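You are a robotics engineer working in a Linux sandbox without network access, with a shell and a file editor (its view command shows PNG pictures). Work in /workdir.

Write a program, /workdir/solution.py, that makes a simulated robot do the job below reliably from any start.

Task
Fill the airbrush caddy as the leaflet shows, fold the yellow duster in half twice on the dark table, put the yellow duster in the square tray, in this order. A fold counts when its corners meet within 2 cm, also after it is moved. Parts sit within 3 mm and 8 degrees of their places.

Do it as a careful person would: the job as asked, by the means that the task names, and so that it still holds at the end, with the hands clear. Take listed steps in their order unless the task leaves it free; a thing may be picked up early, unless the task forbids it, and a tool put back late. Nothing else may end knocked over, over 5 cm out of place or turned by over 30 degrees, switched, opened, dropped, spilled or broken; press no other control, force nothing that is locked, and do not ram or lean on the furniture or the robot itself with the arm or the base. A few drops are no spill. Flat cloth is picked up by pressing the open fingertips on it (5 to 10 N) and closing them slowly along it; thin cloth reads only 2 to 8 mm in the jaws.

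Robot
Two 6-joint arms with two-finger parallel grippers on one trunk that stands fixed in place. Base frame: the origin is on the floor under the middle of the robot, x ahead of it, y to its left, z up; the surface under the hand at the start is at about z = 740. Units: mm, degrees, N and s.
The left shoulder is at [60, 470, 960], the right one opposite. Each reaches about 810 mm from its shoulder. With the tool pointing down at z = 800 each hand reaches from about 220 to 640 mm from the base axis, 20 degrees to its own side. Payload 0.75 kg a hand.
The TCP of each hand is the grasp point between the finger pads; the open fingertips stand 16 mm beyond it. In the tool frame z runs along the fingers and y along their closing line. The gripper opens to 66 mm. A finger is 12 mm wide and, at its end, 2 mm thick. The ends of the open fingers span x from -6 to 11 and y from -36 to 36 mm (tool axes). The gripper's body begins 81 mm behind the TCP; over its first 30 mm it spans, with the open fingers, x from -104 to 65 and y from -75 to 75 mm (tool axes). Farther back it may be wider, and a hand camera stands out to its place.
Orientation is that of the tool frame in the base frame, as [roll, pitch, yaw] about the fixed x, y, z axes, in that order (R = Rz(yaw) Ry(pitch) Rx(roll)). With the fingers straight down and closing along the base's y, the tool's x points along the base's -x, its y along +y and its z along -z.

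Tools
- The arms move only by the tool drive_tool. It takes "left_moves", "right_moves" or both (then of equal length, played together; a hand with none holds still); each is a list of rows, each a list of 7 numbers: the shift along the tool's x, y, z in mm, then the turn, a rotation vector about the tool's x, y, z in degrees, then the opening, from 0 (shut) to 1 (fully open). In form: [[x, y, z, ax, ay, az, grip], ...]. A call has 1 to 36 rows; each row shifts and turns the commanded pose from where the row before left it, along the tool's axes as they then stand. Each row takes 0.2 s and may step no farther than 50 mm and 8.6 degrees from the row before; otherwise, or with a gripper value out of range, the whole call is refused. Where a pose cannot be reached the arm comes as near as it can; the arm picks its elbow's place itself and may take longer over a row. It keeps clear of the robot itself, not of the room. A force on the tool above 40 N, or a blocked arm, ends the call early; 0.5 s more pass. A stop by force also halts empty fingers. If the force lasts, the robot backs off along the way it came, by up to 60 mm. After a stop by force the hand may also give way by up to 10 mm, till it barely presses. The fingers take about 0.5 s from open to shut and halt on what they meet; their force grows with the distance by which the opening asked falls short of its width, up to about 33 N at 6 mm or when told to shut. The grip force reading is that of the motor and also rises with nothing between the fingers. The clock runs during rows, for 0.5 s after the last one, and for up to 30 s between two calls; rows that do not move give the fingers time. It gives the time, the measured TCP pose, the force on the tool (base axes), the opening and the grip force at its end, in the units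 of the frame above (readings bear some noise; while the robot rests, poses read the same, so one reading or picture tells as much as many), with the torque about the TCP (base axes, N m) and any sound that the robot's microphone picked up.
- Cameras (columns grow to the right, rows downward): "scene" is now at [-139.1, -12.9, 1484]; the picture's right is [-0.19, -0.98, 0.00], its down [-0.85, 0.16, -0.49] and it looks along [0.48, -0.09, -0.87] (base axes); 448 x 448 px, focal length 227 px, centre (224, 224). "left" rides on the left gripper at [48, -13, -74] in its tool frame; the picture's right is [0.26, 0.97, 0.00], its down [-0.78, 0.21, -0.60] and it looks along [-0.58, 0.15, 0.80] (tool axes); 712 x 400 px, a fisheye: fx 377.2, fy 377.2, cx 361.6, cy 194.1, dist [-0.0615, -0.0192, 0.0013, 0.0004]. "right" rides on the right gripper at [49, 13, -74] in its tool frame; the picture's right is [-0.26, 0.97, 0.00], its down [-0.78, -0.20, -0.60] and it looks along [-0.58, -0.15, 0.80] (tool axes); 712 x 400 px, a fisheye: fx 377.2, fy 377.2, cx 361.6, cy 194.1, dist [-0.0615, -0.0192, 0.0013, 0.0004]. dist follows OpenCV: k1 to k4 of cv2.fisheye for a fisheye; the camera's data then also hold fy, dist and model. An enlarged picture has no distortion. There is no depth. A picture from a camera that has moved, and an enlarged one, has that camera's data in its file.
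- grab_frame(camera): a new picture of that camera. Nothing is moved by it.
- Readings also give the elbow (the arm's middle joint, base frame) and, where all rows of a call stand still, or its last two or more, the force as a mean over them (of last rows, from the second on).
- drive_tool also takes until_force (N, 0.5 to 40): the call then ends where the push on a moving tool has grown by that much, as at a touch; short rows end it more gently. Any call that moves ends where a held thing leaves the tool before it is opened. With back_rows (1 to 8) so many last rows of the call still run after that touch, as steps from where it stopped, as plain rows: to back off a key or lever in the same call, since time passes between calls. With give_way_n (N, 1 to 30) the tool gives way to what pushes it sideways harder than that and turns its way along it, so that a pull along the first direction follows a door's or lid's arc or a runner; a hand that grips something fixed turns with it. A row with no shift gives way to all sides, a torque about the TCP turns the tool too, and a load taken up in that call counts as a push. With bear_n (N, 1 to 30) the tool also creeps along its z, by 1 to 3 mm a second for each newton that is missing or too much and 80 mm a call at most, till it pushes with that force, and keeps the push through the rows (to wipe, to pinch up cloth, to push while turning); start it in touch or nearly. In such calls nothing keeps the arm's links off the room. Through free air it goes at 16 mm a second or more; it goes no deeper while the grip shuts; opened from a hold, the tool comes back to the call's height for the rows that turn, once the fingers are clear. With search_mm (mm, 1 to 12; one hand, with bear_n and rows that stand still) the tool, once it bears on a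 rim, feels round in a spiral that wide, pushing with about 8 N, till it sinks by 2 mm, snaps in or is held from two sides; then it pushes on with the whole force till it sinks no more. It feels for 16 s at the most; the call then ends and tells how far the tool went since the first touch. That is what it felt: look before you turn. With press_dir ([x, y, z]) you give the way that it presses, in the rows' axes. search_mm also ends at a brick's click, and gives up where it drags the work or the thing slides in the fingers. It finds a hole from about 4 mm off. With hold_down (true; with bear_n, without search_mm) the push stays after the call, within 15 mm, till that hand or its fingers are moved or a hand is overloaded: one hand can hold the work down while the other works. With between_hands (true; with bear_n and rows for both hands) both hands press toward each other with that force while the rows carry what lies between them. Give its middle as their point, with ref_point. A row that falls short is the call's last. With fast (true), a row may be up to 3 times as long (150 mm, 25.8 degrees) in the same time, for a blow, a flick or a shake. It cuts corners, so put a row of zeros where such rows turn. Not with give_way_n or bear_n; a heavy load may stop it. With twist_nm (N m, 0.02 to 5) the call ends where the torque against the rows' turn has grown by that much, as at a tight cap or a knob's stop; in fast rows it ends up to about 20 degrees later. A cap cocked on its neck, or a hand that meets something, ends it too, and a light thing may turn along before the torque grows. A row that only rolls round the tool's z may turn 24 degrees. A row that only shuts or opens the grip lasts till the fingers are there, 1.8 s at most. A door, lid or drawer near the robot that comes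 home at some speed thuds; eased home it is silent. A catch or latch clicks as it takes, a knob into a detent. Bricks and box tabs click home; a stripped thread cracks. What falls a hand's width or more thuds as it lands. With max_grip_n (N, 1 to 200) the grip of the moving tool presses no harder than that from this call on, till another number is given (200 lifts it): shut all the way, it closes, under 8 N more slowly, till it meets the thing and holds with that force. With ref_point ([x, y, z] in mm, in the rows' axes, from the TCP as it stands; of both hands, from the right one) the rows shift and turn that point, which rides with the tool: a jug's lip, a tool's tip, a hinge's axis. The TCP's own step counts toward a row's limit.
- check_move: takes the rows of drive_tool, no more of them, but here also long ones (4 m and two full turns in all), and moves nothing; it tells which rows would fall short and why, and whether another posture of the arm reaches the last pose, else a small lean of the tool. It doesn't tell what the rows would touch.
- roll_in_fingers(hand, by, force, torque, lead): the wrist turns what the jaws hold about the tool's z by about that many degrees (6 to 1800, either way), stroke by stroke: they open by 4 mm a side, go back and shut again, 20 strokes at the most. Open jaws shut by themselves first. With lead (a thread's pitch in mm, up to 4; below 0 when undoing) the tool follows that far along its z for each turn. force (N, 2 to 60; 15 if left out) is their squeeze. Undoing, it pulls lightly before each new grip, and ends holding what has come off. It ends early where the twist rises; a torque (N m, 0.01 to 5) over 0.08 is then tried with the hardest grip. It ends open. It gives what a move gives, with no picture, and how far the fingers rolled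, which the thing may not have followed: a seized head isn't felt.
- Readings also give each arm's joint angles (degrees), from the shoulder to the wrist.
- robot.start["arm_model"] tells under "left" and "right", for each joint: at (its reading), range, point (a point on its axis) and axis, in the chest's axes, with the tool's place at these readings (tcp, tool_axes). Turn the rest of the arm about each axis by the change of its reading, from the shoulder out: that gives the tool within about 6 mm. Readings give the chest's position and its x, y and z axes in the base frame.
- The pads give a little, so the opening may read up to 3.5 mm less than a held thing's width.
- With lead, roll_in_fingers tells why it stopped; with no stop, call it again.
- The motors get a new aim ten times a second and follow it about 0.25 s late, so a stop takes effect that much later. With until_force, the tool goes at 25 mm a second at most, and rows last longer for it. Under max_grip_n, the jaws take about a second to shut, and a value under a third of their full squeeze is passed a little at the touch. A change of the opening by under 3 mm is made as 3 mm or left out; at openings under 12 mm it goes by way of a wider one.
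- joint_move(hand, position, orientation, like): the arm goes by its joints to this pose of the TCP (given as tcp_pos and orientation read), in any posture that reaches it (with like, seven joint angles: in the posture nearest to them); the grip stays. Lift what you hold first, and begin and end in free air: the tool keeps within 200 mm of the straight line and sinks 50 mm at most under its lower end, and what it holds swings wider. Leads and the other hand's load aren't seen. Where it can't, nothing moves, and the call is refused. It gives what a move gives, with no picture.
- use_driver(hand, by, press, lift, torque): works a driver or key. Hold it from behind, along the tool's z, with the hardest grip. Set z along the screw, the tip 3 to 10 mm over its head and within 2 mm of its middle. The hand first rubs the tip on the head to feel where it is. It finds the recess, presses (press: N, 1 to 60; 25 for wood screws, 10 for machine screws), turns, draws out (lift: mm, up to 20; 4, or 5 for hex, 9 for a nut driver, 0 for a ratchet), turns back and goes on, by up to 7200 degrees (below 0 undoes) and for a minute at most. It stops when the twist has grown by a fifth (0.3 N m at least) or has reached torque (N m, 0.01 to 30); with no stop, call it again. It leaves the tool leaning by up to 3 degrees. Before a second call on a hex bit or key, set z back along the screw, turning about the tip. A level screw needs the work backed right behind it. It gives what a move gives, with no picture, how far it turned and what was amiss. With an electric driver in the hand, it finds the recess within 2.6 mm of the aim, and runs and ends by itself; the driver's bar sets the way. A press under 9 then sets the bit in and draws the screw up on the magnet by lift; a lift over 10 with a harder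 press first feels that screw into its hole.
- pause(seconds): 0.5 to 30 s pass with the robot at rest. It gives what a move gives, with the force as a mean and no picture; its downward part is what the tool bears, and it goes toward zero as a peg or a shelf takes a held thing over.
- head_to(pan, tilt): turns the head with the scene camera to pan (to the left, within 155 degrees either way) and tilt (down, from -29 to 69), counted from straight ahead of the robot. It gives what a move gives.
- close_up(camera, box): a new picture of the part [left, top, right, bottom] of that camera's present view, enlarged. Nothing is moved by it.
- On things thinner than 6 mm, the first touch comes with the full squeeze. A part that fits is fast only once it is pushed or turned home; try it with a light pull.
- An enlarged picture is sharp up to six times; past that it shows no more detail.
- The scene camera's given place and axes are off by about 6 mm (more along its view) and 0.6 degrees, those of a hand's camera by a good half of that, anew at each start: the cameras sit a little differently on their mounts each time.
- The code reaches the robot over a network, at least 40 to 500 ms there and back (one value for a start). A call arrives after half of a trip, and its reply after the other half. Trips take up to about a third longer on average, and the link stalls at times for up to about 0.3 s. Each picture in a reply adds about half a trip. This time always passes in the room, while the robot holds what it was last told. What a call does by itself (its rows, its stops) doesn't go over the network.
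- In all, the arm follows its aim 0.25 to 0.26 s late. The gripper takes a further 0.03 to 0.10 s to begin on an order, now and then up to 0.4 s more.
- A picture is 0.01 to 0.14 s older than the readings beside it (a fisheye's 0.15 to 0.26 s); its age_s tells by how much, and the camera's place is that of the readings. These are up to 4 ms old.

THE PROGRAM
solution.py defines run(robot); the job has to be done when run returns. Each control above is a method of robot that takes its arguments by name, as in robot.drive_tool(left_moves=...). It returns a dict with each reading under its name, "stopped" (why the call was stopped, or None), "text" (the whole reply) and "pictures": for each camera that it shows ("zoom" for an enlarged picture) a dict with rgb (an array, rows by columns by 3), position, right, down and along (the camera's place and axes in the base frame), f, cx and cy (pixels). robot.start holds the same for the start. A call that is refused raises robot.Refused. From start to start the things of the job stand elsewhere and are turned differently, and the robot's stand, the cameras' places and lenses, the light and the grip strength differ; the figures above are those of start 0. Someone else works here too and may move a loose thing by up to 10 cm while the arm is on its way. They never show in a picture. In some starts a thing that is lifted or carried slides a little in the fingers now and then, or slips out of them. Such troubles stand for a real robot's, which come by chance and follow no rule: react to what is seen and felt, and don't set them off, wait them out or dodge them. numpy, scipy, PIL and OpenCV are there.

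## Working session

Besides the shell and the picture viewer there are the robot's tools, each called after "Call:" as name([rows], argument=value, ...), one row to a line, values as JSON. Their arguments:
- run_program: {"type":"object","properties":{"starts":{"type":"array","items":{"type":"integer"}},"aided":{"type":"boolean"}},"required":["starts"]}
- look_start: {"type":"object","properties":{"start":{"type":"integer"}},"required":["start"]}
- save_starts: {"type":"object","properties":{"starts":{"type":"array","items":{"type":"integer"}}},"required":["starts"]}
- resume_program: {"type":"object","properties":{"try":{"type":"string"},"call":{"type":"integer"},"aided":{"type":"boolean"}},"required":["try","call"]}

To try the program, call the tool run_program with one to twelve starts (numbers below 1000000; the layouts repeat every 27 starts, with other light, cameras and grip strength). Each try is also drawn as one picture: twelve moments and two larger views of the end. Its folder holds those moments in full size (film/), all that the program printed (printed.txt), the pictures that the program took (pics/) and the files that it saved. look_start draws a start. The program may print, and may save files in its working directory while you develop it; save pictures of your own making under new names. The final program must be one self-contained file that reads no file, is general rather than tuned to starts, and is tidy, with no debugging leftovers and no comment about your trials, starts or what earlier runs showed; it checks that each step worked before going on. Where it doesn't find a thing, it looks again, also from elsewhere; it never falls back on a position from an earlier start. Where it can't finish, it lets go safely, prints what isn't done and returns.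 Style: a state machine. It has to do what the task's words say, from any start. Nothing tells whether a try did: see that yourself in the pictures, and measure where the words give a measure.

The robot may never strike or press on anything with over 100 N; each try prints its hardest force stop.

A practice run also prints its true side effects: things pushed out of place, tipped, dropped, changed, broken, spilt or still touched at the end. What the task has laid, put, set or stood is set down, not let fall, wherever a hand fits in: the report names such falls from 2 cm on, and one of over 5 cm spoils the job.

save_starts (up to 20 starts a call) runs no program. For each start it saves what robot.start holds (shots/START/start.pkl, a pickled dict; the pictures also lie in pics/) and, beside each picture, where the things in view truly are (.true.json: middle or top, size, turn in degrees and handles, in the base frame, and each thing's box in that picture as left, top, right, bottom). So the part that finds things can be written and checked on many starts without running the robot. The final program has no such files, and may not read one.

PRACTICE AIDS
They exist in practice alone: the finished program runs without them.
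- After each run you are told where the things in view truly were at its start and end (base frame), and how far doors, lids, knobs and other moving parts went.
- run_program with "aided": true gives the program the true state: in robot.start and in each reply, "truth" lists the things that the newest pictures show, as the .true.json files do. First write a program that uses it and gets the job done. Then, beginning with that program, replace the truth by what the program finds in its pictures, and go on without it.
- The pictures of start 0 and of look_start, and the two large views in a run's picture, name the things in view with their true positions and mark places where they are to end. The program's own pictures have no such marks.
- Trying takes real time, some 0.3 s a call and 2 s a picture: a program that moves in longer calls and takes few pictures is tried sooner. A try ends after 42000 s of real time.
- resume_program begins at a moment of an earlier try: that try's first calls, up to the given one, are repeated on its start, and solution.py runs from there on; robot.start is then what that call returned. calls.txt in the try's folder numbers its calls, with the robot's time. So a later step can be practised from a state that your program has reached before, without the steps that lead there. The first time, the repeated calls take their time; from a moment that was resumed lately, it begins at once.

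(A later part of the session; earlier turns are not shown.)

View /workdir/dev/a.png

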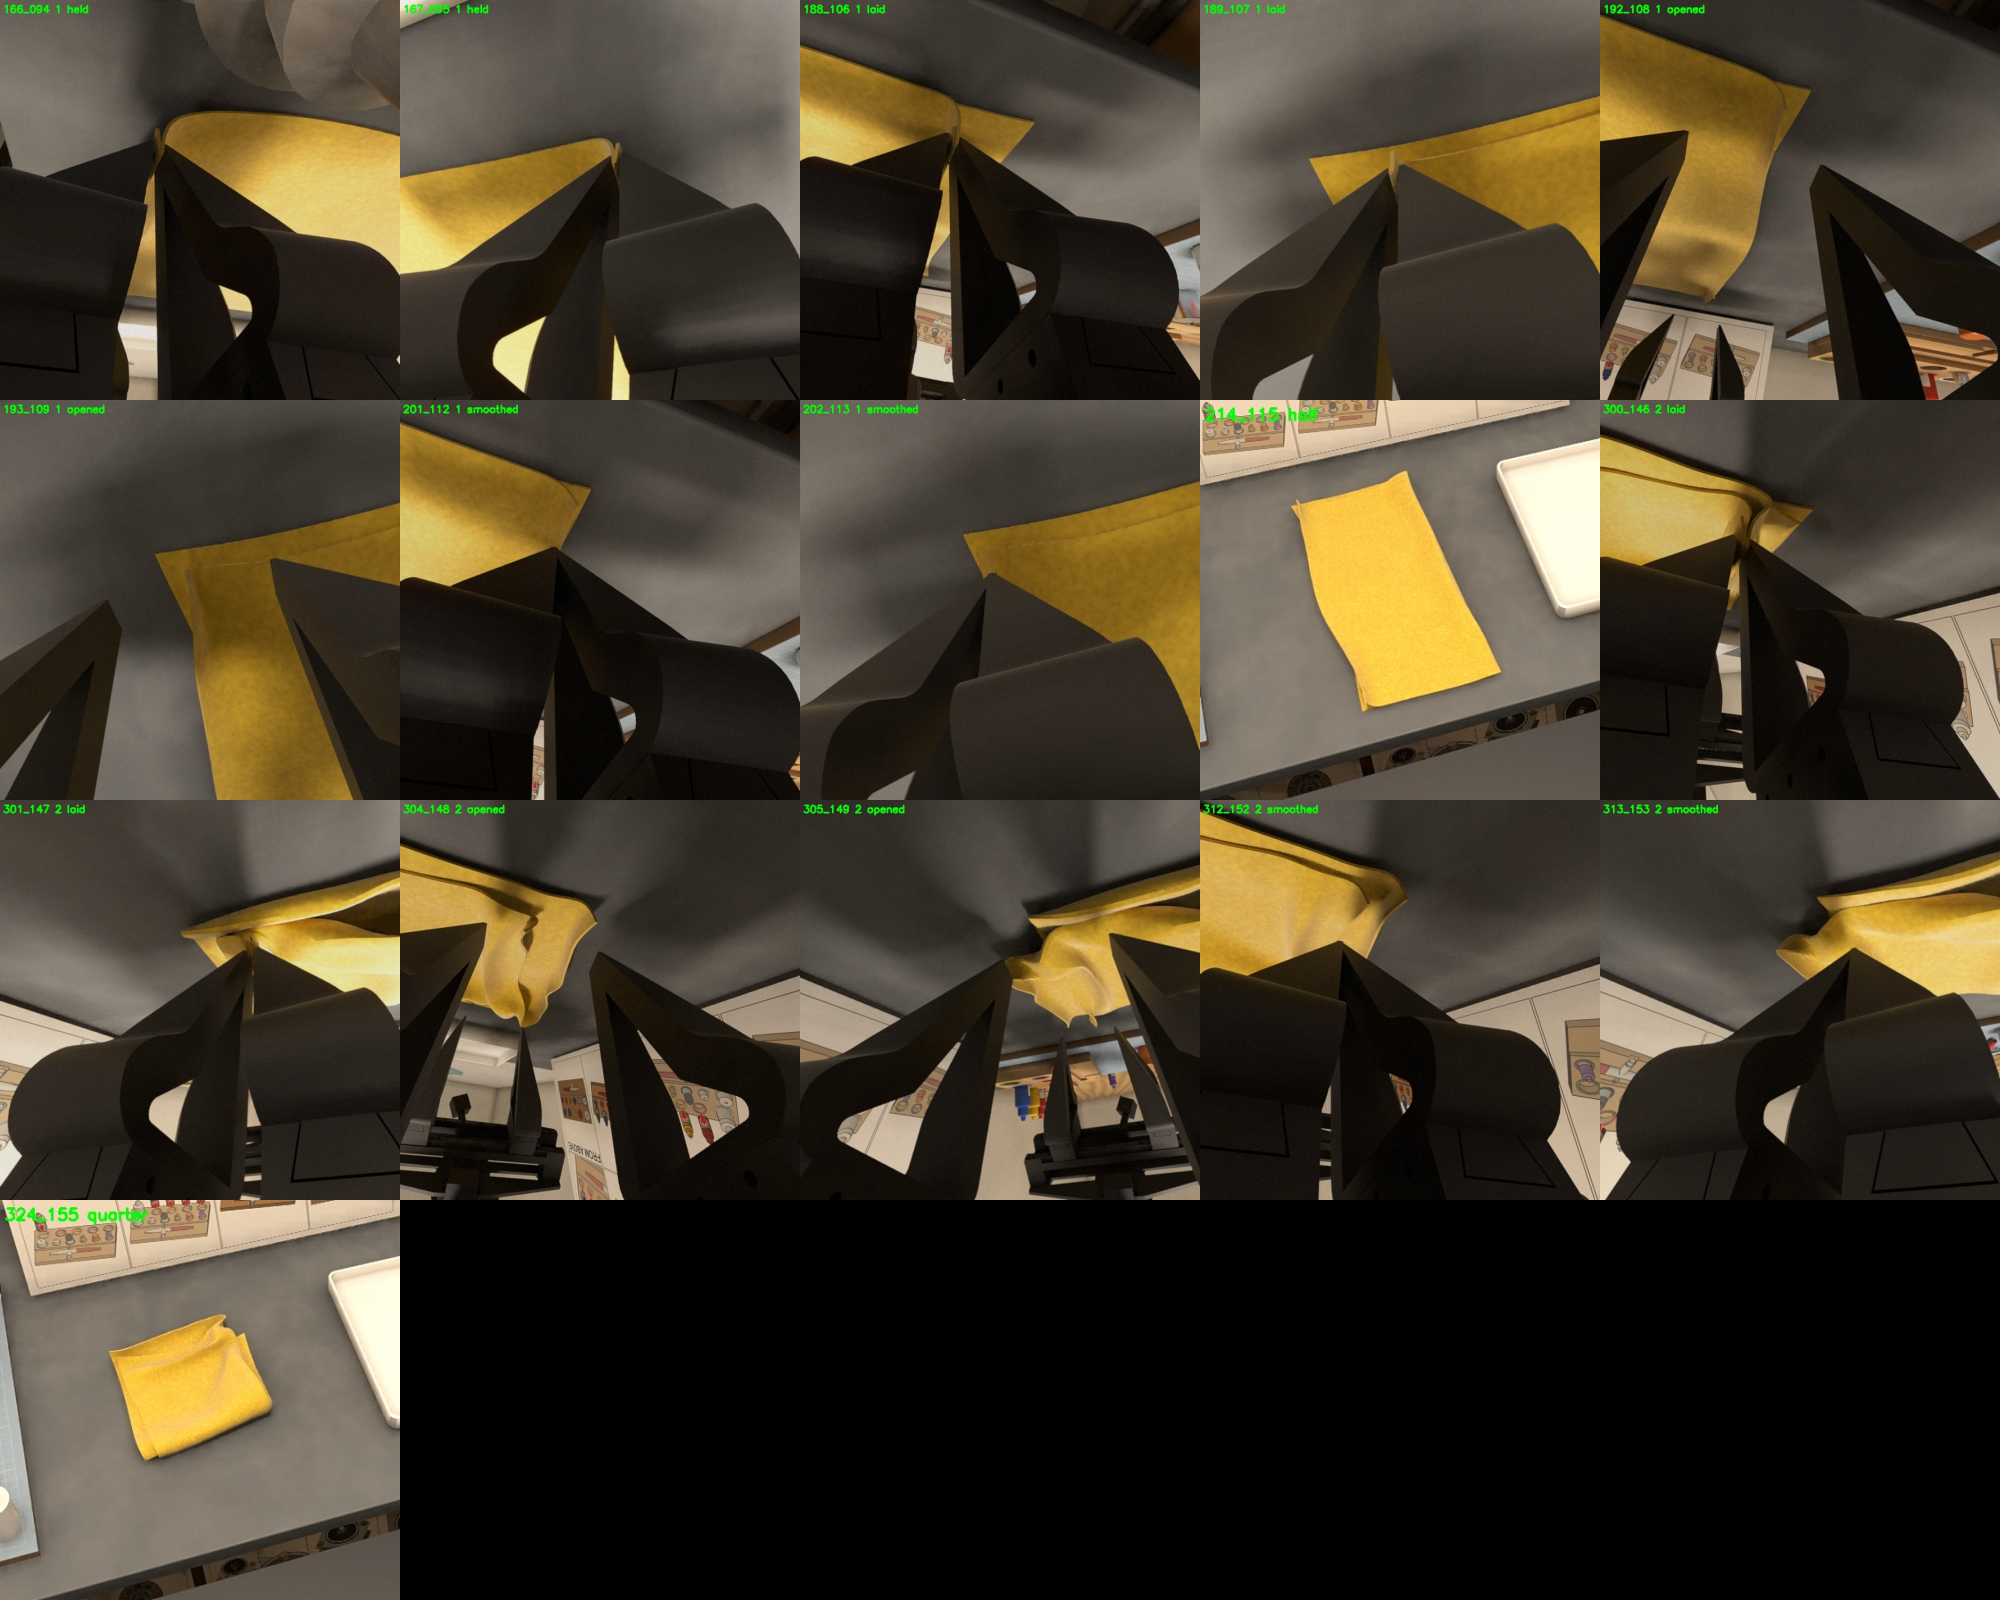

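```bash
cd /workdir/dev; cat an9.py; ls drv; ls -d src_*; for r in 009 010 011 012 013 014 015 016 017 018 019 020 021 022 023 024 025; do n=$(ls -d ../runs/${r}_start* 2>/dev/null | wc -l); f=$(ls -d ../runs/${r}_start* 2>/dev/null | head -1); echo "$r n=$n $(grep -m1 '] P ' $f/notes.txt 2>/dev/null | cut -c1-200)"; done
```

```text
import pickle,glob,sys,re,numpy as np
np.set_printoptions(linewidth=200,suppress=True,precision=0)
def recs(d):
    out=[]
    try:
        with open(d+'/et.pkl','rb') as f:
            while 1: out.append(pickle.load(f))
    except (EOFError,FileNotFoundError): pass
    return out
def runs(r): return sorted(glob.glob(f'/workdir/runs/{r}_start*'),key=lambda s:int(s.split('start')[1]))
def v(a): return '('+','.join(f'{x:.0f}' for x in a)+')'
if __name__=='__main__':
  for d in runs(sys.argv[1]):
    R=recs(d); P=R[0]['P']; print('==',d.split('start')[1],*[f'{k}={P[k]}' for k in sys.argv[3].split(',')]); L=open(d+'/notes.txt').read().split('\n')
    print('   ',[l.split('] ',1)[1][:70] for l in L if 'TROUBLE' in l or 'STOPPED' in l and 'held' not in l or 'not seen' in l or 'CRASH' in l])
    for r in R:
        c=r['c']
        if c is None or not re.match(sys.argv[2],r['tag']): continue
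        if r['tag'][0] in '1h': print('  ',r['tag'].ljust(9),'near',v(c[2]-c[1]),'far',v(c[3]-c[0]),' c2-tip',v(c[2]-r['tips'][0]),v(c[3]-r['tips'][1]),np.round(r['jaws'],1).tolist())
        else: print('  ',r['tag'].ljust(9),v(c[0]),*[v(c[k]-c[0]) for k in(3,2,1)],'ALL',round(np.linalg.norm(c[:,None]-c,axis=-1).max()),np.round(r['jaws'],1).tolist())
aided1.py
c1.py
c10.py
c11.py
c2.py
c3.py
c4.py
c5.py
c6.py
c7.py
c8.py
c9.py
none.py
p1.py
steps.py
util.py
v.py
x1.py
src_026
src_before_026
009 n=1 
010 n=2 
011 n=1 
012 n=1 
013 n=1 
014 n=1 
015 n=6 [0 0s] P {'opening': 38, 'two_opening': 44, 'inset': 50, 'force': 2, 'rows': 10, 'lean': 25, 'stroke': 15, 'bite': 32, 'tilt': 8, 'stow_opening': 40, 'drag': 50, 'two_off': 0}
016 n=9 [0 0s] P {'two': 'lay_fold', 'opening': 46}
017 n=12 [0 0s] P {'opening2': 40, 'seed': 25, 'stow': 'mid', 'carry': 75, 'spread': 10}
018 n=12 
019 n=12 [0 0s] P {'flip': True, 'follow': 0, 'stow': 2, 'opening': (0, 40, 40, 0, 50)}
020 n=12 [0 0s] P {'slope': 0.5, 'pat': 1, 'stretch': 2, 'iron': -4, 'share': 0.7, 'opening': (0, 38, 40, 0, 44)}
021 n=12 [0 0s] P {'tilt': (0, 2, 9, 0, 8), 'opening': (0, 35, 38, 0, 44), 'inset': (0, 13, 16, 0, 0), 'wedge': (0, True, False), 'room': 16, 'cameras': -1}
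022 n=1 [0 174s] P {'gap': -4, 'tilt': 1, 'opening': 36, 'inset': 20}
023 n=12 [0 0s] P {'gap': -3, 'opening': 37, 'inset': 23}
024 n=2 
025 n=2 
```

```bash
cd /workdir/dev; for f in c1 c2 c3 c4 c5 c6 c7; do echo "== $f"; grep -n "def \|inside\|bite\|gap" drv/$f.py | cut -c1-170 | head -14; done; for r in 015 016 017 018 019; do echo == $r; grep -h "closed\|pinch" ../runs/${r}_start*/notes.txt | cut -c1-150 | head -8; done
```

```text
== c1
2:def run(robot):
15:    def go(way):
17:    def line(a, b, n): return [np.array(a) + (np.array(b) - a) * t for t in eased(n)]
== c2
2:def run(robot):
7:    P.update(force=2.0, rows=10, opening=30, bite=33, side=14, beyond=-25, two_beyond=-25, two_bite=33)
== c3
2:def run(robot):
4:    P.update([dict(), dict(opening=22, two_opening=28, bite=18, stow_opening=26), dict(inset=18, lean=25, tilt=0, two_off=-20),
5:              dict(inset=50, lean=25, opening=38, two_opening=44, bite=32, stow_opening=40),
== c4
2:def both(job, pinch, tag, hands=True):
5:def fold_one(job):
22:def end_grip(job):
28:    pinch.approach(edges + out * (P['gap'] - P['opening2'] / 2), P['opening2'], P['tilt']); both(job, pinch, 'before')
31:def true_end(job, which):
34:def corner_over(job):
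42:def lay_fold(job):
44:    start = pinch.points * (1, 1, 0) + Z * TABLE_Z; hang = length - P['opening2'] + P['gap']; half = length / 2
47:    seen = true_end(job, 0); ends = start + (seen - (start[0] - off[0])) * (1, 1, 0) + back * (P['opening2'] - P['gap'] - 2); note('seen', seen, start[0] - off[0])
50:def drape_two(job):
71:def stow(job, far):
82:BASE = dict(opening=40, inset=50, force=2, inset2=22, gap=4, opening2=34, tilt=6, plough=1, short=20, seed=0, inset_c=12, opening3=36, tilt3=10, plough3=1, carry=50)
83:VARIANTS = [dict(two='corner_over'), dict(two='corner_over', plough=0, gap=-2, tilt=0, opening=46, carry=150, plough3=0), dict(two='corner_over', opening2=26, tilt=10,
84:            dict(two='lay_fold', opening=46), dict(two='lay_fold', plough=0, gap=2, opening2=40, force=1.3, opening3=46, plough3=0), dict(two='lay_fold', opening2=44, 
== c5
2:def both(job, pinch, tag, hands=True):
5:def true_corners(job):
7:def pinch_tests(job, tests):
23:def lay(job, pinch, ends, hang, drag, spread):
27:def fold_one(job):
43:def drape_two(job):
64:def stow(job):
67:        at = cloth.corners[0]; out = unit(at - cloth.corners[2]); gap = 5
70:        out = unit(cloth.corners[0] + cloth.corners[3] - cloth.corners[1] - cloth.corners[2]); at = cloth.edge_near(cloth.corners.mean(0), out); gap = 8
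73:    pinch.approach((at + out * (gap - P['opening3'] / 2))[None], P['opening3'], P['tilt3']); both(job, pinch, 'before')
84:def run(robot):
88:    def sequence():
== c6
2:def true_corners(job):
4:def body_map(job, g):
13:def grab(job, t, ahead, groups, near, tag):
25:def regrab(job, g, t, *a):
35:def drop(job, pinch, r, ends):
40:def trial(g, most):
43:                snap=int(g.choice([0, 13])), lean=g.choice([8, 20, 36], 2), inset=g.choice([12, 20], 2), gap=5, rtilt=int(g.choice([-25, 0, 20])), stroke=int(g.choice(
44:def run(robot):
46:    def sequence():
== c7
3:def mark(view, tag, points):
7:def probe(tag, arms=(), extra=None):
12:def record(job, tag, extra=None):
15:def stages(job):
30:def run(robot):
== 015
[27 66s] closed 20.0 21.0 19.5
[47 99s] closed 15.9 17.0 19.0
[111 224s] closed [423.74  52.2  738.29   0.5    0.7   12.     2.    17.5 ] [ 419.95 -107.47  739.76   -1.6    -2.1    11.4     2.     16.  ]
[26 65s] closed 19.9 21.0 18.7
[55 108s] closed 16.0 17.0 18.5
[108 202s] closed [434.5   77.17 739.18   2.5   -2.7    2.7    9.     0.  ] [ 426.46 -123.91  739.94   -1.8    -2.      2.4    12.4     0.1 ]
[29 71s] closed 19.9 21.0 19.3
[51 107s] closed 16.0 17.0 18.6
== 016
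[40 117s] closed 20.0 21.0 18.7
[61 152s] closed 15.9 17.0 18.5
[124 263s] closed [426.19  45.91 739.86   2.4   -2.6    2.5    4.1    0.2 ] [ 421.74 -109.01  740.02   -2.9    -2.1     2.4     4.1     0.3 ]
[159 337s] closed [294.66  28.66 742.37  -3.3    2.     9.1    3.8    3.8 ] [301.47 -31.4  743.84  -3.2    0.1   10.8    3.8    6.3 ]
[189 399s] closed [412.38 -92.66 741.77   6.5    3.5   10.4    4.6   21.8 ]
[26 70s] closed 19.9 21.0 19.7
[45 103s] closed 16.0 17.0 18.8
[101 208s] closed [431.6   52.97 739.54  -1.4   -0.2    7.3    2.1   19.  ] [ 428.72 -107.11  740.33    2.1     0.7     7.9     2.1    15.7 ]
== 017
[24 62s] closed 20.0 21.0 19.4
[47 99s] closed 15.9 17.0 18.8
[102 198s] closed [423.22  57.85 739.12  -1.1    0.8    9.1    2.    26.  ] [ 414.44 -121.17  739.85   -1.2    -0.7    10.8     4.3     4.6 ]
[115 230s] closed [413.54  48.57 740.4    0.2   -1.3   11.4    2.6   33.3 ] [ 424.52 -126.31  740.01    1.9     1.5    13.2     2.3    21.4 ]
[131 262s] closed [413.47  58.76 738.99   0.    -0.2   13.7    7.5    4.5 ] [ 406.22 -120.11  739.74    1.5     0.5    18.      7.2    20.9 ]
[146 286s] closed [410.72  67.07 739.     1.5   -2.9   15.3    7.2    5.2 ] [ 415.89 -114.94  739.67    0.9     2.1    16.6     8.7     5.2 ]
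[172 342s] closed [418.38  53.75 739.25  -1.6   -0.5   13.8    5.8   19.9 ] [ 407.37 -115.3   739.74   -2.5    -3.8    11.      2.3    12.7 ]
[200 409s] closed [399.35 -67.6  742.27   2.1    0.5    9.9    2.    22.9 ]
== 018
[26 76s] closed 22.7 24.0 18.7
[81 180s] closed [-10.03  -1.06  -1.14  -3.2    2.3   10.9    3.1    9.8 ] [-4.45  2.49 -1.19  2.4   1.8  10.5   0.    1.6 ]
[100 205s] closed [-4.79 -0.28 -0.44 -3.8   1.4  15.    0.   25.5 ] [-5.16  0.04 -0.31 -4.9  -2.6  15.3   0.   25.5 ]
[117 234s] closed [-2.11 -1.42  0.51  5.4  -5.9   0.6   0.   14.4 ] [-1.91  1.25  0.87  4.5   2.2   2.9   1.1  19.8 ]
[133 255s] closed [-11.55  -4.93  -1.02  -8.     7.1    8.7    0.    25.6 ] [-3.32  1.96 -0.82 -5.4  -2.4   8.2   0.   22.7 ]
[151 286s] closed [-6.01 -1.51  0.1  -0.4   0.6   1.8   0.   26.  ] [-5.49  1.8   0.62 -0.6   0.1   3.6   0.   25.9 ]
[167 313s] closed [-10.35  -5.79  -0.2   -8.1    6.    11.9    4.4    5.9 ] [-4.54  0.95 -0.11 -9.2  -3.3  13.9   6.2  10.8 ]
[182 338s] closed [-6.68 -4.7  -0.15 -6.1   5.5  10.    5.5   6.7 ] [-2.97  1.47 -0.1  -6.1  -2.1  10.2   6.2  19.8 ]
== 019
[24 65s] closed 20.2 21.0 19.2
[48 103s] closed 16.2 17.0 17.0
[105 200s] closed [-1.68 -2.86 -0.16  2.7  -2.6   9.    7.8   5.1 ] [-2.27  2.28  0.71  1.8   3.2   8.2   7.6   3.6 ]
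[26 72s] closed 19.6 21.0 21.8
[50 114s] closed 15.7 17.0 22.0
[113 233s] closed [-2.11 -3.36 -0.05  1.6  -1.3   6.8   6.6  11.3 ] [-1.74  3.04 -0.1   3.1   4.3   6.9   8.8  21.  ]
[161 332s] closed [-2.97 -1.5  -0.53  0.6  -3.2   7.2   3.8  21.9 ] [-4.03  1.3   0.18  1.8   2.6   7.    1.8  21.7 ]
[201 399s] closed [-2.26  2.53  0.77  1.1   1.7  11.9   3.5  21.7 ]
```

```bash
cd /workdir/dev; sed -n 1,50p drv/c4.py | cut -c1-260; sed -n 82,100p drv/c4.py | cut -c1-420; for d in ../runs/016_start*; do echo "== $d $(grep -m1 '] P ' $d/notes.txt | cut -c1-120)"; grep -m1 '] P ' $d/notes.txt | grep -q lay_fold && grep "TRUTH\|closed.*\] \[" $d/notes.txt | cut -c1-170; done
```

```text
def both(job, pinch, tag, hands=True):
    if hands: [handsnap(arm, tag) for arm in pinch.arms]
    snap(job, tag)
def fold_one(job):
    world, cloth, (left, right) = job.world, job.world.duster, job.arms
    near_right, far_right, far_left, near_left = cloth.corners
    span = (near_right + near_left - far_right - far_left) / 2
    pinch = Pinch(world, {left: -1, right: -1}, unit(span))
    middle = cloth.corners.mean(0)
    line = unit(near_right + far_right - near_left - far_left)
    points = middle + np.outer((-1, 1), line) * (130 - P['inset'])
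    hang = norm(span) / 2 - P['opening'] / 2
    pinch.approach(points, P['opening']); pinch.close(); pinch.lift(14); both(job, pinch, 'eased', False)
    centre = np.array([middle[0] - 12, min(middle[1] + 60, 0), TABLE_Z])
    ahead = turn(Z * 90) @ pinch.ahead
    ends = centre + (points - middle) @ turn(Z * 90).T + ahead * (hang - 62)
    high = np.array([*points[:, :2].T, np.full(2, TABLE_Z + hang + 18)]).T
    pinch.go(high, ends - ahead * (hang + 35) + Z * (hang + 16), turned=90); both(job, pinch, 'turned', False)
    pinch.go(ends - ahead * (hang - 20) + Z * (hang - 15), ends + Z * 5, pace=.35); both(job, pinch, 'laid', False)
    pinch.let_go(P['stroke'])
def end_grip(job):
    world, cloth, (left, right) = job.world, job.world.duster, job.arms
    near_right, far_right, far_left, near_left = cloth.corners
    out = unit(near_right + near_left - far_right - far_left)
    pinch = Pinch(world, {left: 1, right: -1}, out)
    edges = np.array([cloth.edge_near(near_left + pinch.across * P['inset2'], out), cloth.edge_near(near_right - pinch.across * P['inset2'], out)])
    pinch.approach(edges + out * (P['gap'] - P['opening2'] / 2), P['opening2'], P['tilt']); both(job, pinch, 'before')
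    pinch.close(P['plough']); pinch.lift(14); both(job, pinch, 'eased')
    return pinch, edges - (near_left, near_right), norm(near_right + near_left - far_right - far_left) / 2
def true_end(job, which):
    c = np.array(truth_things(_last[0])['yellow duster']['own_corners'], float) + job.offset
    low = c[np.argsort(c[:, 2])[:2]]; return low.mean(0)
def corner_over(job):
    pinch, off, length = end_grip(job); cloth = job.world.duster; back = -pinch.ahead
    start = pinch.points * (1, 1, 0) + Z * TABLE_Z
    ends = start + back * (length - 140)
    pinch.go(start + Z * 125, ends - back * 60 + Z * 65); both(job, pinch, 'over', False)
    seen = true_end(job, 0); note('seen', seen, ends[0] - off[0]); ends = ends + (seen - (ends[0] - off[0])) * (1, 1, 0) - back * P['short']
    pinch.go(ends + Z * 8, pace=.2); both(job, pinch, 'laid')
    pinch.let_go(-20)
def lay_fold(job):
    pinch, off, length = end_grip(job); cloth = job.world.duster; back = -pinch.ahead
    start = pinch.points * (1, 1, 0) + Z * TABLE_Z; hang = length - P['opening2'] + P['gap']; half = length / 2
    pinch.go(start + Z * (hang + 15)); both(job, pinch, 'hanging', False)
    pinch.go(start + back * 50 + Z * (hang - 15), start + back * (half + 35) + Z * (hang - half), pace=.35); both(job, pinch, 'half down', False)
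    seen = true_end(job, 0); ends = start + (seen - (start[0] - off[0])) * (1, 1, 0) + back * (P['opening2'] - P['gap'] - 2); note('seen', seen, start[0] - off[0])
    pinch.go(ends + Z * 8, pace=.3); both(job, pinch, 'laid')
    pinch.let_go(0)
def drape_two(job):
BASE = dict(opening=40, inset=50, force=2, inset2=22, gap=4, opening2=34, tilt=6, plough=1, short=20, seed=0, inset_c=12, opening3=36, tilt3=10, plough3=1, carry=50)
VARIANTS = [dict(two='corner_over'), dict(two='corner_over', plough=0, gap=-2, tilt=0, opening=46, carry=150, plough3=0), dict(two='corner_over', opening2=26, tilt=10, force=1.3, opening3=46),
            dict(two='lay_fold', opening=46), dict(two='lay_fold', plough=0, gap=2, opening2=40, force=1.3, opening3=46, plough3=0), dict(two='lay_fold', opening2=44, tilt=8, inset2=30, opening=54, carry=150),
            dict(two='drape_two', opening2=56, force=1.3, opening=54), dict(two='drape_two', opening2=50, seed=30, inset2=28, inset=40, carry=150), dict(two='drape_two', opening2=60, seed=50, inset2=35, opening=46, inset=40, opening3=46)]
def sequence(job):
    world = job.world; _job[0] = job; wall('cloth')
    world.tray = find_tray(cloth_look(job, 'flat')); save_job(job, 'flat')
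    job.offset = (world.duster.corners.mean(0) - np.mean(truth_things(_last[0])['yellow duster']['own_corners'], 0)) * (1, 1, 0)
    fold_one(job); cloth_look(job, 'half'); save_job(job, 'half'); wall('half')
    globals()[P['two']](job); cloth_look(job, 'quarter'); save_job(job, 'quarter'); wall('quarter')
    stow(job, int(P['two'] == 'lay_fold')); cloth_look(job, 'stowed'); wall('end')
def run(robot):
    k = int(os.getcwd().split('start')[-1]) // 27
    P.update(BASE); P.update(VARIANTS[k - 1]); note('P', str(VARIANTS[k - 1]))
    quiet(lambda: sequence(clear_duster(robot)))
== ../runs/016_start120 [0 0s] P {'two': 'lay_fold', 'opening': 46}
[89 186s] TRUTH cleared [[555, -160, 741], [559, 101, 741], [296, 108, 741], [292, -153, 741]] 1.0 742.0 pairs 263.09 263.09 all 372.7
[114 235s] TRUTH flat [[555, -160, 741], [559, 101, 741], [296, 108, 741], [292, -153, 741]] 1.0 742.0 pairs 263.09 263.09 all 372.7
[124 263s] closed [426.19  45.91 739.86   2.4   -2.6    2.5    4.1    0.2 ] [ 421.74 -109.01  740.02   -2.9    -2.1     2.4     4.1     0.3 ]
[126 265s] TRUTH eased [[529, -158, 741], [532, 102, 741], [328, 118, 741], [296, -140, 741]] 0.87 775.0 pairs 233.69 204.63 all 341.43
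[129 279s] TRUTH turned [[545, 102, 762], [309, 113, 747], [285, 119, 757], [529, 70, 741]] 0.17 879.0 pairs 41.48 26.68 all 260.6
[131 284s] TRUTH laid [[542, 64, 741], [302, 74, 741], [267, 54, 741], [520, 30, 741]] 0.45 771.0 pairs 40.5 40.31 all 275.18
[145 304s] TRUTH half [[541, 65, 745], [302, 77, 741], [267, 57, 741], [519, 30, 741]] 0.49 763.0 pairs 41.53 40.31 all 274.15
[157 327s] TRUTH before [[541, 65, 745], [302, 76, 741], [267, 57, 741], [519, 30, 741]] 0.49 763.0 pairs 41.53 39.82 all 274.15
[159 337s] closed [294.66  28.66 742.37  -3.3    2.     9.1    3.8    3.8 ] [301.47 -31.4  743.84  -3.2    0.1   10.8    3.8    6.3 ]
[163 339s] TRUTH eased [[541, 68, 744], [298, 68, 750], [296, 49, 757], [520, 33, 741]] 0.46 769.0 pairs 40.93 20.35 all 246.08
[165 346s] TRUTH hanging [[333, 15, 741], [296, 61, 949], [296, 50, 992], [278, 19, 745]] 0.09 1003.0 pairs 55.29 44.38 all 256.12
[167 353s] TRUTH half down [[338, 12, 741], [452, 49, 783], [462, 52, 848], [290, 15, 741]] 0.34 859.0 pairs 48.09 65.83 all 205.92
[171 359s] TRUTH laid [[330, 4, 741], [402, 8, 749], [340, 3, 754], [277, 15, 741]] 0.28 771.0 pairs 54.13 62.4 all 125.45
[182 386s] TRUTH quarter [[327, 6, 741], [409, 10, 750], [329, 11, 746], [275, 20, 741]] 0.3 768.0 pairs 53.85 80.11 all 134.67
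[187 394s] TRUTH before [[327, 6, 741], [409, 10, 750], [329, 12, 746], [275, 20, 741]] 0.3 768.0 pairs 53.85 80.12 all 134.67
[192 401s] TRUTH eased [[324, 10, 741], [409, 6, 750], [325, 12, 747], [273, 25, 741]] 0.29 772.0 pairs 53.16 84.27 all 137.62
[194 406s] TRUTH over tray [[354, -149, 741], [414, -180, 765], [344, -155, 752], [313, -114, 741]] 0.26 803.0 pairs 53.91 75.46 all 123.02
[196 411s] TRUTH laid [[348, -207, 745], [475, -245, 755], [391, -233, 753], [346, -203, 747]] 0.29 770.0 pairs 4.9 84.88 all 135.9
[206 419s] TRUTH stowed [[348, -207, 745], [476, -244, 755], [390, -233, 752], [346, -202, 747]] 0.29 771.0 pairs 5.74 86.75 all 136.85
== ../runs/016_start147 [0 0s] P {'two': 'lay_fold', 'plough': 0, 'gap': 2, 'opening2': 40, 'force': 1.3, 'opening3': 46, 'plough3': 0}
[66 128s] TRUTH cleared [[555, -160, 741], [559, 101, 741], [296, 108, 741], [292, -153, 741]] 1.0 742.0 pairs 263.09 263.09 all 372.7
[91 177s] TRUTH flat [[555, -160, 741], [559, 101, 741], [296, 108, 741], [292, -153, 741]] 1.0 742.0 pairs 263.09 263.09 all 372.7
[101 208s] closed [431.6   52.97 739.54  -1.4   -0.2    7.3    2.1   19.  ] [ 428.72 -107.11  740.33    2.1     0.7     7.9     2.1    15.7 ]
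[103 210s] TRUTH eased [[543, -153, 741], [540, 107, 741], [308, 106, 741], [314, -153, 741]] 0.9 771.0 pairs 229.0 232.0 all 349.72
[106 224s] TRUTH turned [[548, 93, 752], [296, 113, 743], [302, 101, 747], [537, 76, 752]] 0.14 881.0 pairs 20.25 14.0 all 252.95
[108 230s] TRUTH laid [[542, 72, 743], [281, 71, 741], [281, 48, 741], [534, 63, 741]] 0.48 768.0 pairs 12.21 23.0 all 262.11
[119 247s] TRUTH half [[541, 73, 743], [281, 71, 741], [281, 49, 741], [534, 64, 741]] 0.51 761.0 pairs 11.58 22.0 all 261.11
[129 268s] TRUTH before [[541, 73, 743], [281, 71, 741], [281, 49, 741], [534, 64, 741]] 0.52 758.0 pairs 11.58 22.0 all 261.11
[131 273s] closed [301.64  43.43 741.85  -0.5   -0.8    0.7   14.1    0.  ] [304.16 -45.02 742.72   0.5    2.7    1.6   11.5    0.1 ]
[135 275s] TRUTH eased [[527, 67, 742], [293, 67, 772], [270, 42, 745], [521, 56, 741]] 0.48 779.0 pairs 12.57 43.39 all 258.23
[137 281s] TRUTH hanging [[319, 48, 741], [292, 70, 988], [244, 16, 936], [305, -8, 741]] 0.11 997.0 pairs 57.72 89.02 all 259.35
[139 287s] TRUTH half down [[314, 51, 741], [455, 73, 848], [405, 22, 798], [309, -8, 741]] 0.33 854.0 pairs 59.21 87.18 all 198.31
[143 292s] TRUTH laid [[319, 49, 741], [344, 21, 768], [383, -9, 742], [301, -9, 741]] 0.26 780.0 pairs 60.73 55.65 all 86.38
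[156 317s] TRUTH quarter [[321, 49, 741], [338, 20, 746], [384, -13, 742], [298, -8, 741]] 0.29 781.0 pairs 61.47 56.75 all 88.4
[161 325s] TRUTH before [[321, 49, 741], [338, 20, 746], [384, -13, 743], [298, -8, 741]] 0.29 781.0 pairs 61.47 56.69 all 88.41
[166 334s] TRUTH eased [[322, 52, 741], [350, 3, 748], [392, -28, 742], [300, -11, 741]] 0.29 780.0 pairs 66.73 52.55 all 106.31
[168 338s] TRUTH over tray [[305, -104, 741], [346, -159, 754], [372, -188, 763], [250, -167, 744]] 0.3 816.0 pairs 83.68 39.97 all 125.24
[170 343s] TRUTH laid [[335, -194, 763], [393, -242, 749], [424, -261, 749], [284, -285, 773]] 0.33 785.0 pairs 104.8 36.36 all 144.06
[180 356s] TRUTH stowed [[335, -193, 764], [395, -237, 750], [426, -260, 746], [286, -288, 753]] 0.33 782.0 pairs 107.46 38.81 all 142.94
== ../runs/016_start174 [0 0s] P {'two': 'lay_fold', 'opening2': 44, 'tilt': 8, 'inset2': 30, 'opening': 54, 'carry': 150}
[70 137s] TRUTH cleared [[555, -160, 741], [559, 100, 741], [296, 107, 741], [292, -153, 741]] 1.0 742.0 pairs 263.09 263.09 all 371.98
[95 188s] TRUTH flat [[555, -160, 741], [559, 100, 741], [296, 107, 741], [292, -153, 741]] 1.0 742.0 pairs 263.09 263.09 all 371.98
[103 215s] closed [422.58  57.21 740.51   2.3   -3.3    1.6    4.3    0.6 ] [417.41 -95.48 739.77  -2.2   -3.     1.7    4.3    0.  ]
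[105 217s] TRUTH eased [[510, -165, 741], [533, 95, 741], [327, 113, 741], [308, -145, 741]] 0.82 775.0 pairs 202.99 206.78 all 332.83
[108 231s] TRUTH turned [[553, 84, 778], [302, 104, 749], [285, 84, 753], [539, 65, 744]] 0.13 878.0 pairs 41.39 26.55 all 269.16
[110 237s] TRUTH laid [[550, 36, 741], [294, 65, 742], [281, 57, 741], [526, 1, 741]] 0.42 771.0 pairs 42.44 15.3 all 269.82
[124 257s] TRUTH half [[556, 31, 741], [303, 75, 742], [291, 69, 741], [531, -6, 741]] 0.47 762.0 pairs 44.65 13.45 all 267.71
[134 278s] TRUTH before [[556, 31, 741], [303, 75, 742], [291, 69, 741], [531, -6, 741]] 0.47 762.0 pairs 44.65 13.45 all 267.71
[136 289s] closed [318.33  34.62 742.4   -3.8    2.7    8.5    2.3   32.7 ] [311.78   4.86 745.41  -4.7   -3.    10.5    2.7    8.4 ]
[140 291s] TRUTH eased [[566, 30, 741], [325, 66, 767], [323, 49, 765], [540, -8, 741]] 0.45 769.0 pairs 46.04 17.23 all 245.06
[142 301s] TRUTH hanging [[390, 93, 741], [322, 67, 982], [321, 52, 979], [338, 36, 741]] 0.16 982.0 pairs 77.16 15.33 all 251.76
[144 308s] TRUTH half down [[395, 94, 741], [482, 40, 840], [482, 24, 841], [329, 37, 748]] 0.3 841.0 pairs 87.49 16.03 all 179.52
[148 314s] TRUTH laid [[389, 97, 741], [397, 63, 762], [394, 49, 758], [316, 37, 749]] 0.26 774.0 pairs 94.83 14.87 all 94.83
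[159 336s] TRUTH quarter [[376, 94, 741], [388, 63, 760], [386, 54, 758], [309, 27, 749]] 0.27 773.0 pairs 95.09 9.43 all 95.09
[165 348s] TRUTH before [[376, 94, 741], [388, 63, 760], [386, 54, 758], [309, 27, 749]] 0.27 773.0 pairs 95.09 9.43 all 95.09
[170 360s] TRUTH eased [[380, 95, 741], [393, 59, 760], [390, 52, 756], [305, 31, 750]] 0.26 774.0 pairs 99.01 8.6 all 99.01
[172 368s] TRUTH over tray [[363, -142, 747], [361, -219, 788], [362, -223, 791], [310, -194, 770]] 0.16 905.0 pairs 77.73 5.1 all 92.18
[174 374s] TRUTH laid [[324, -202, 765], [399, -255, 752], [394, -265, 758], [320, -273, 762]] 0.25 786.0 pairs 71.18 12.69 all 94.44
[184 392s] TRUTH stowed [[324, -200, 763], [400, -252, 749], [393, -265, 754], [319, -276, 762]] 0.27 785.0 pairs 76.17 15.59 all 95.22
== ../runs/016_start201 [0 0s] P {'two': 'drape_two', 'opening2': 56, 'force': 1.3, 'opening': 54}
== ../runs/016_start228 [0 0s] P {'two': 'drape_two', 'opening2': 50, 'seed': 30, 'inset2': 28, 'inset': 40, 'carry': 150}
== ../runs/016_start255 [0 0s] P {'two': 'drape_two', 'opening2': 60, 'seed': 50, 'inset2': 35, 'opening': 46, 'inset': 40, 'opening3': 46}
== ../runs/016_start39 [0 0s] P {'two': 'corner_over'}
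== ../runs/016_start66 [0 0s] P {'two': 'corner_over', 'plough': 0, 'gap': -2, 'tilt': 0, 'opening': 46, 'carry': 150, 'plough3': 0}
== ../runs/016_start93 [0 0s] P {'two': 'corner_over', 'opening2': 26, 'tilt': 10, 'force': 1.3, 'opening3': 46}
```

```bash
cd /workdir; sed -n 1,54p src/30_vision.py; grep -n "def from_above" -A14 src/30_vision.py; sed -n '/^class World/,/^def travel/p' src/50_plan.py | head -120
```

```text
# ------------------------------------------------------------------ vision

def camera_pose(picture):
    axes = np.array([picture['right'], picture['down'], picture['along']]).T
    return pose(Rotation.from_matrix(axes).as_matrix(), picture['position'])


def tones(rgb):
    """Lightness and two colour differences, all on a log scale."""
    r, g, b = cv2.split(np.log(rgb.astype(np.float32) + 20))
    return cv2.merge([(r + g + b) / 3, r - g, g - b])


# Tones of the materials against those of the board: their means and their spreads.
TONES = {
    'board': ((-0.03, 0, 0), (0.13, 0.025, 0.03)),
    'table': ((-0.4, 0.07, 0.06), (0.12, 0.022, 0.025)),
    'duster': ((-0.12, 0.24, 0.9), (0.08, 0.03, 0.06)),
    'wood': ((-0.22, 0.3, 0.43), (0.13, 0.03, 0.045)),
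    'red': ((-0.7, 0.88, 0.22), (0.3, 0.17, 0.17)),
    'orange': ((-0.6, 0.6, 0.78), (0.25, 0.08, 0.3)),
    'yellow': ((-0.42, 0.25, 1.12), (0.24, 0.06, 0.3)),
    'brass': ((-0.72, 0.25, 0.72), (0.26, 0.08, 0.2)),
    'green': ((-0.7, -0.42, 0.52), (0.28, 0.14, 0.17)),
    'blue': ((-0.6, -0.18, -0.37), (0.28, 0.13, 0.13)),
    'purple': ((-0.55, 0.39, -0.42), (0.26, 0.08, 0.16)),
    'teal': ((-0.22, -0.03, 0.12), (0.2, 0.07, 0.12)),
    'white': ((0.05, 0.1, 0.12), (0.24, 0.04, 0.07)),
    'steel': ((-0.12, 0.12, 0.14), (0.18, 0.035, 0.05)),
    'black': ((-1.0, 0.12, 0.16), (0.22, 0.08, 0.17)),
    'bore': ((-1.5, 0.45, 0.6), (0.35, 0.15, 0.3)),
}
BACKDROPS = ('board', 'table', 'duster', 'wood')


def density(image, material):
    mean, deviation = np.float32(TONES[material])
    return (1 + (((image - mean) / deviation) ** 2).sum(-1) / 10) ** -6.5 / deviation.prod()


class Colours(dict):
    """For each material, how likely each pixel of a picture shows it."""

    def __init__(self, image):
        super().__init__()
        self.image, self.backdrop = image, sum(density(image, name) for name in BACKDROPS) + 8

    @property
    def yellowness(self):
        """1 on yellow cloth in any light, 0 on wood and on grey."""
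        return np.clip((self.image[..., 2] - 0.35) / 0.4, 0, 1) * (abs(self.image[..., 1] - 0.22) < 0.17)

106:    def from_above(self, low, high, height, step):
107-        """The picture laid flat: rows run along x, columns along y."""
108-        x, y = np.meshgrid(np.arange(low[0], high[0], step), np.arange(low[1], high[1], step), indexing='ij')
109-        uv = self.project(np.dstack([x, y, np.full(x.shape, height)]))
110-        return sample(self.rgb, uv), self.covers(uv)
111-
112-    def visible(self, points, things):
113-        """Which points are in the picture and not behind one of the things."""
114-        clear = self.covers(self.project(points))
115-        ray, far = unit(self.eye - points), norm(self.eye - points)
116-        for thing in list(things) + ([self.hand] if self.hand else []):
117-            slack = 0.5 if thing is self.hand else -0.12
118-            nearest = ((thing.middle - points) * ray).sum(1)
119-            miss = norm(points + ray * nearest[:, None] - thing.middle)
120-            half = np.sqrt(np.maximum(thing.shape.reach ** 2 - miss ** 2, 0))
class World:
    """What is known of the table and the things on it."""

    def __init__(self, caddy):
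        self.parts, self.duster, self.tray = {}, None, None
        self.disproved = []     # names and places of matches that a closer look did not bear out
        self.set_caddy(caddy)

    def set_caddy(self, caddy):
        self.caddy = Thing('caddy', CADDY, caddy, spread(0.15, 0.08))
        self.board = Thing('board', BOARD, caddy @ BOARD_FROM_CADDY)
        self.table = Thing('table', Block((-2000, -2000, 0), (2000, 2000, TABLE_Z)), np.eye(4))
        self.table_edge, self.board_edge = caddy[0, 3] - 297, caddy[1, 3] - 151
        # The hands stay off the wall behind the caddy, the leaflet stand beside it and the robot's own base.
        self.walls = [Thing('wall', Block((175, -2000, -10), (900, 2000, 900)), caddy),
                      Thing('leaflet', Block((0, -640, -20), (200, -155, 305)), caddy @ pose(turn(Y * 22), (14, 0, -10))),
                      Thing('robot', Block((-500, -2000, 0), (176, 2000, 890)), np.eye(4))]

    @property
    def floors(self):
        """What things may stand on."""
        return [self.table, self.board, self.caddy] + ([self.tray] if self.tray else [])

    def place(self, name):
        """The pose of a part when it is in the caddy."""
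        if name == 'airbrush':
            return self.caddy.T @ Caddy.GROOVE
        return self.caddy.T @ pose(position=(*KIT[name][2], Caddy.FLOOR))

    def error(self, part):
        """Distance and angle of a part from its place."""
        placed = part.at(self.place(part.name))
        return norm(part.middle - placed.middle), apart(part, placed)

    def fits(self, part):
        off, turned = self.error(part)
        return off < 2.7 and turned < 6

    def reachable(self, points):
        """Whether points are over the open table tops."""
        x, y, _ = np.moveaxis(carry(inverse(self.caddy.T), points), -1, 0)
        return (x > -300) & (x < np.where(y > -165, 170, 25))

    def others(self, name=None):
        return [part for part in self.parts.values() if part.name != name]

    def clearance(self, poses, cloud, skip=None, off_walls=0):
        """Least distance of a cloud in the tool frame from everything, for each pose.
        The fingertips may come three times as near to what things stand on."""
        points = (cloud @ np.swapaxes(poses[:, :3, :3], 1, 2) + poses[:, None, :3, 3]).reshape(-1, 3)
        gap = np.full(len(points), 40.0)
        low = np.flatnonzero(points[:, 2] < TABLE_Z + 130)
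        for thing in self.floors:
            gap[low] = np.minimum(gap[low], thing.distance(points[low]))
        gap *= np.tile(np.where(abs(cloud[:, 2] - Fingers.TIP + 4) < 7, 3, 1), len(poses))
        for thing in self.others(skip):
            near = low[((points[low] - thing.middle) ** 2).sum(1) < (thing.shape.reach + 30) ** 2]
            gap[near] = np.minimum(gap[near], thing.distance(points[near]))
        for thing in self.walls:
            gap[thing.distance(points) < off_walls] = -1
        return gap.reshape(len(poses), -1).min(1)

    def has_room(self, part):
        """Whether a part would lie flat at its pose, with room round it."""
        points = carry(part.T, part.shape.surface(8)[0])
        on_board = self.board.distance(points * (1, 1, 0) + Z * (BOARD_Z - 5)) < 0
        return on_board.all() == on_board.any() and all(other.distance(points).min() > 14 for other in self.others(part.name) + [self.caddy])

    def free_spots(self, skip):
        """Roomy places on the board, or failing that on the duster, to put a part down for a new grip."""
        grid = np.stack(np.meshgrid(np.arange(-140, 0, 20), np.arange(-120, 121, 20), 0), -1).reshape(-1, 3)
        spots = [(point, 0) for point in carry(self.board.T, grid)]
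        if self.duster is not None:
            middle = self.duster.middle
            spots += [(middle + (x, y, 0), 3) for x in range(-90, 91, 30) for y in range(-90, 91, 30)]
        points = np.array([point for point, _ in spots])
        room = np.min([thing.distance(points + 15 * Z) for thing in self.others(skip) + [self.caddy]], 0)
        chosen = []
        for index in np.argsort([extra * 30 - min(gap, 70) for gap, (_, extra) in zip(room, spots)]):
            if room[index] > 32 and all(norm(points[index] - other) > 75 for other, _ in chosen):
                chosen.append(spots[index])
        return chosen


PLAY = 8.0      # how much wider than a part the fingers open
PAD = np.array([3.5, 0, Fingers.TIP - 3.7])     # the point of the pads that a part's axis runs through
HAND_CAMERA = np.array([48.0, 0, -74])
OVER_GROOVE = 3.7       # the fingertips are on the caddy before the airbrush is at the bottom of its groove


def hand_cloud(arm, opening):
    return np.vstack([Fingers(opening).points(), hand_points(arm.side)])


def load_cloud(arm, opening=0):
    """Points on a hand and on what it holds."""
    cloud = hand_cloud(arm, max(arm.opening, opening))
    return cloud if arm.held is None else np.vstack([cloud, carry(arm.held.T, arm.held.shape.surface(9)[0])])


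class Holds:
    """The ways to hold a part, or only a given one: tool poses in its frame, widths and costs."""

    def __init__(self, shape, only=None):
        self.spins = np.array([pose(turn(Z * spin)) for spin in range(0, 1 if shape is AIRBRUSH else 360, 10)])
        if only:
            self.T, self.width, self.cost = only[0][None], np.array([only[1]]), np.zeros(1)
            return
        if shape is AIRBRUSH:
            leans, rolls = range(40, 141, 10), range(0, 360, 10)
            grips = [(BARREL_AXIS, 6.3, height, extra) for height, extra in ((-11, 0), (2, 0.3), (-28, 1.5), (36, 2))]
            grips.append((shifted(VALVE_AXIS, -Z * 1.6), 5.5, 20, 2.5))      # to roll it over from its other side
            options = [(grip, roll, side * lean) for grip in grips[:4] for roll in rolls for lean in leans for side in (1, -1)]
            options += [(grips[4], roll, lean) for roll in (-90, 90) for lean in range(-180, 180, 4)]
        else:
            shoulder = shape.z[shape.r > shape.radius - 0.3].max()
            grips = [(np.eye(4), shape.radius, shoulder - below, extra) for below, extra in ((8, 0), (4, 0.5), (14, 0.3))]
            if shape.height > shoulder + 15:
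                grips.append((np.eye(4), 8.2, shoulder + 10, 3))
            leans = (0, 8, 16, 24, 32, 38, 43, 47, 51, 55, 60, 67, 78, 90)
```

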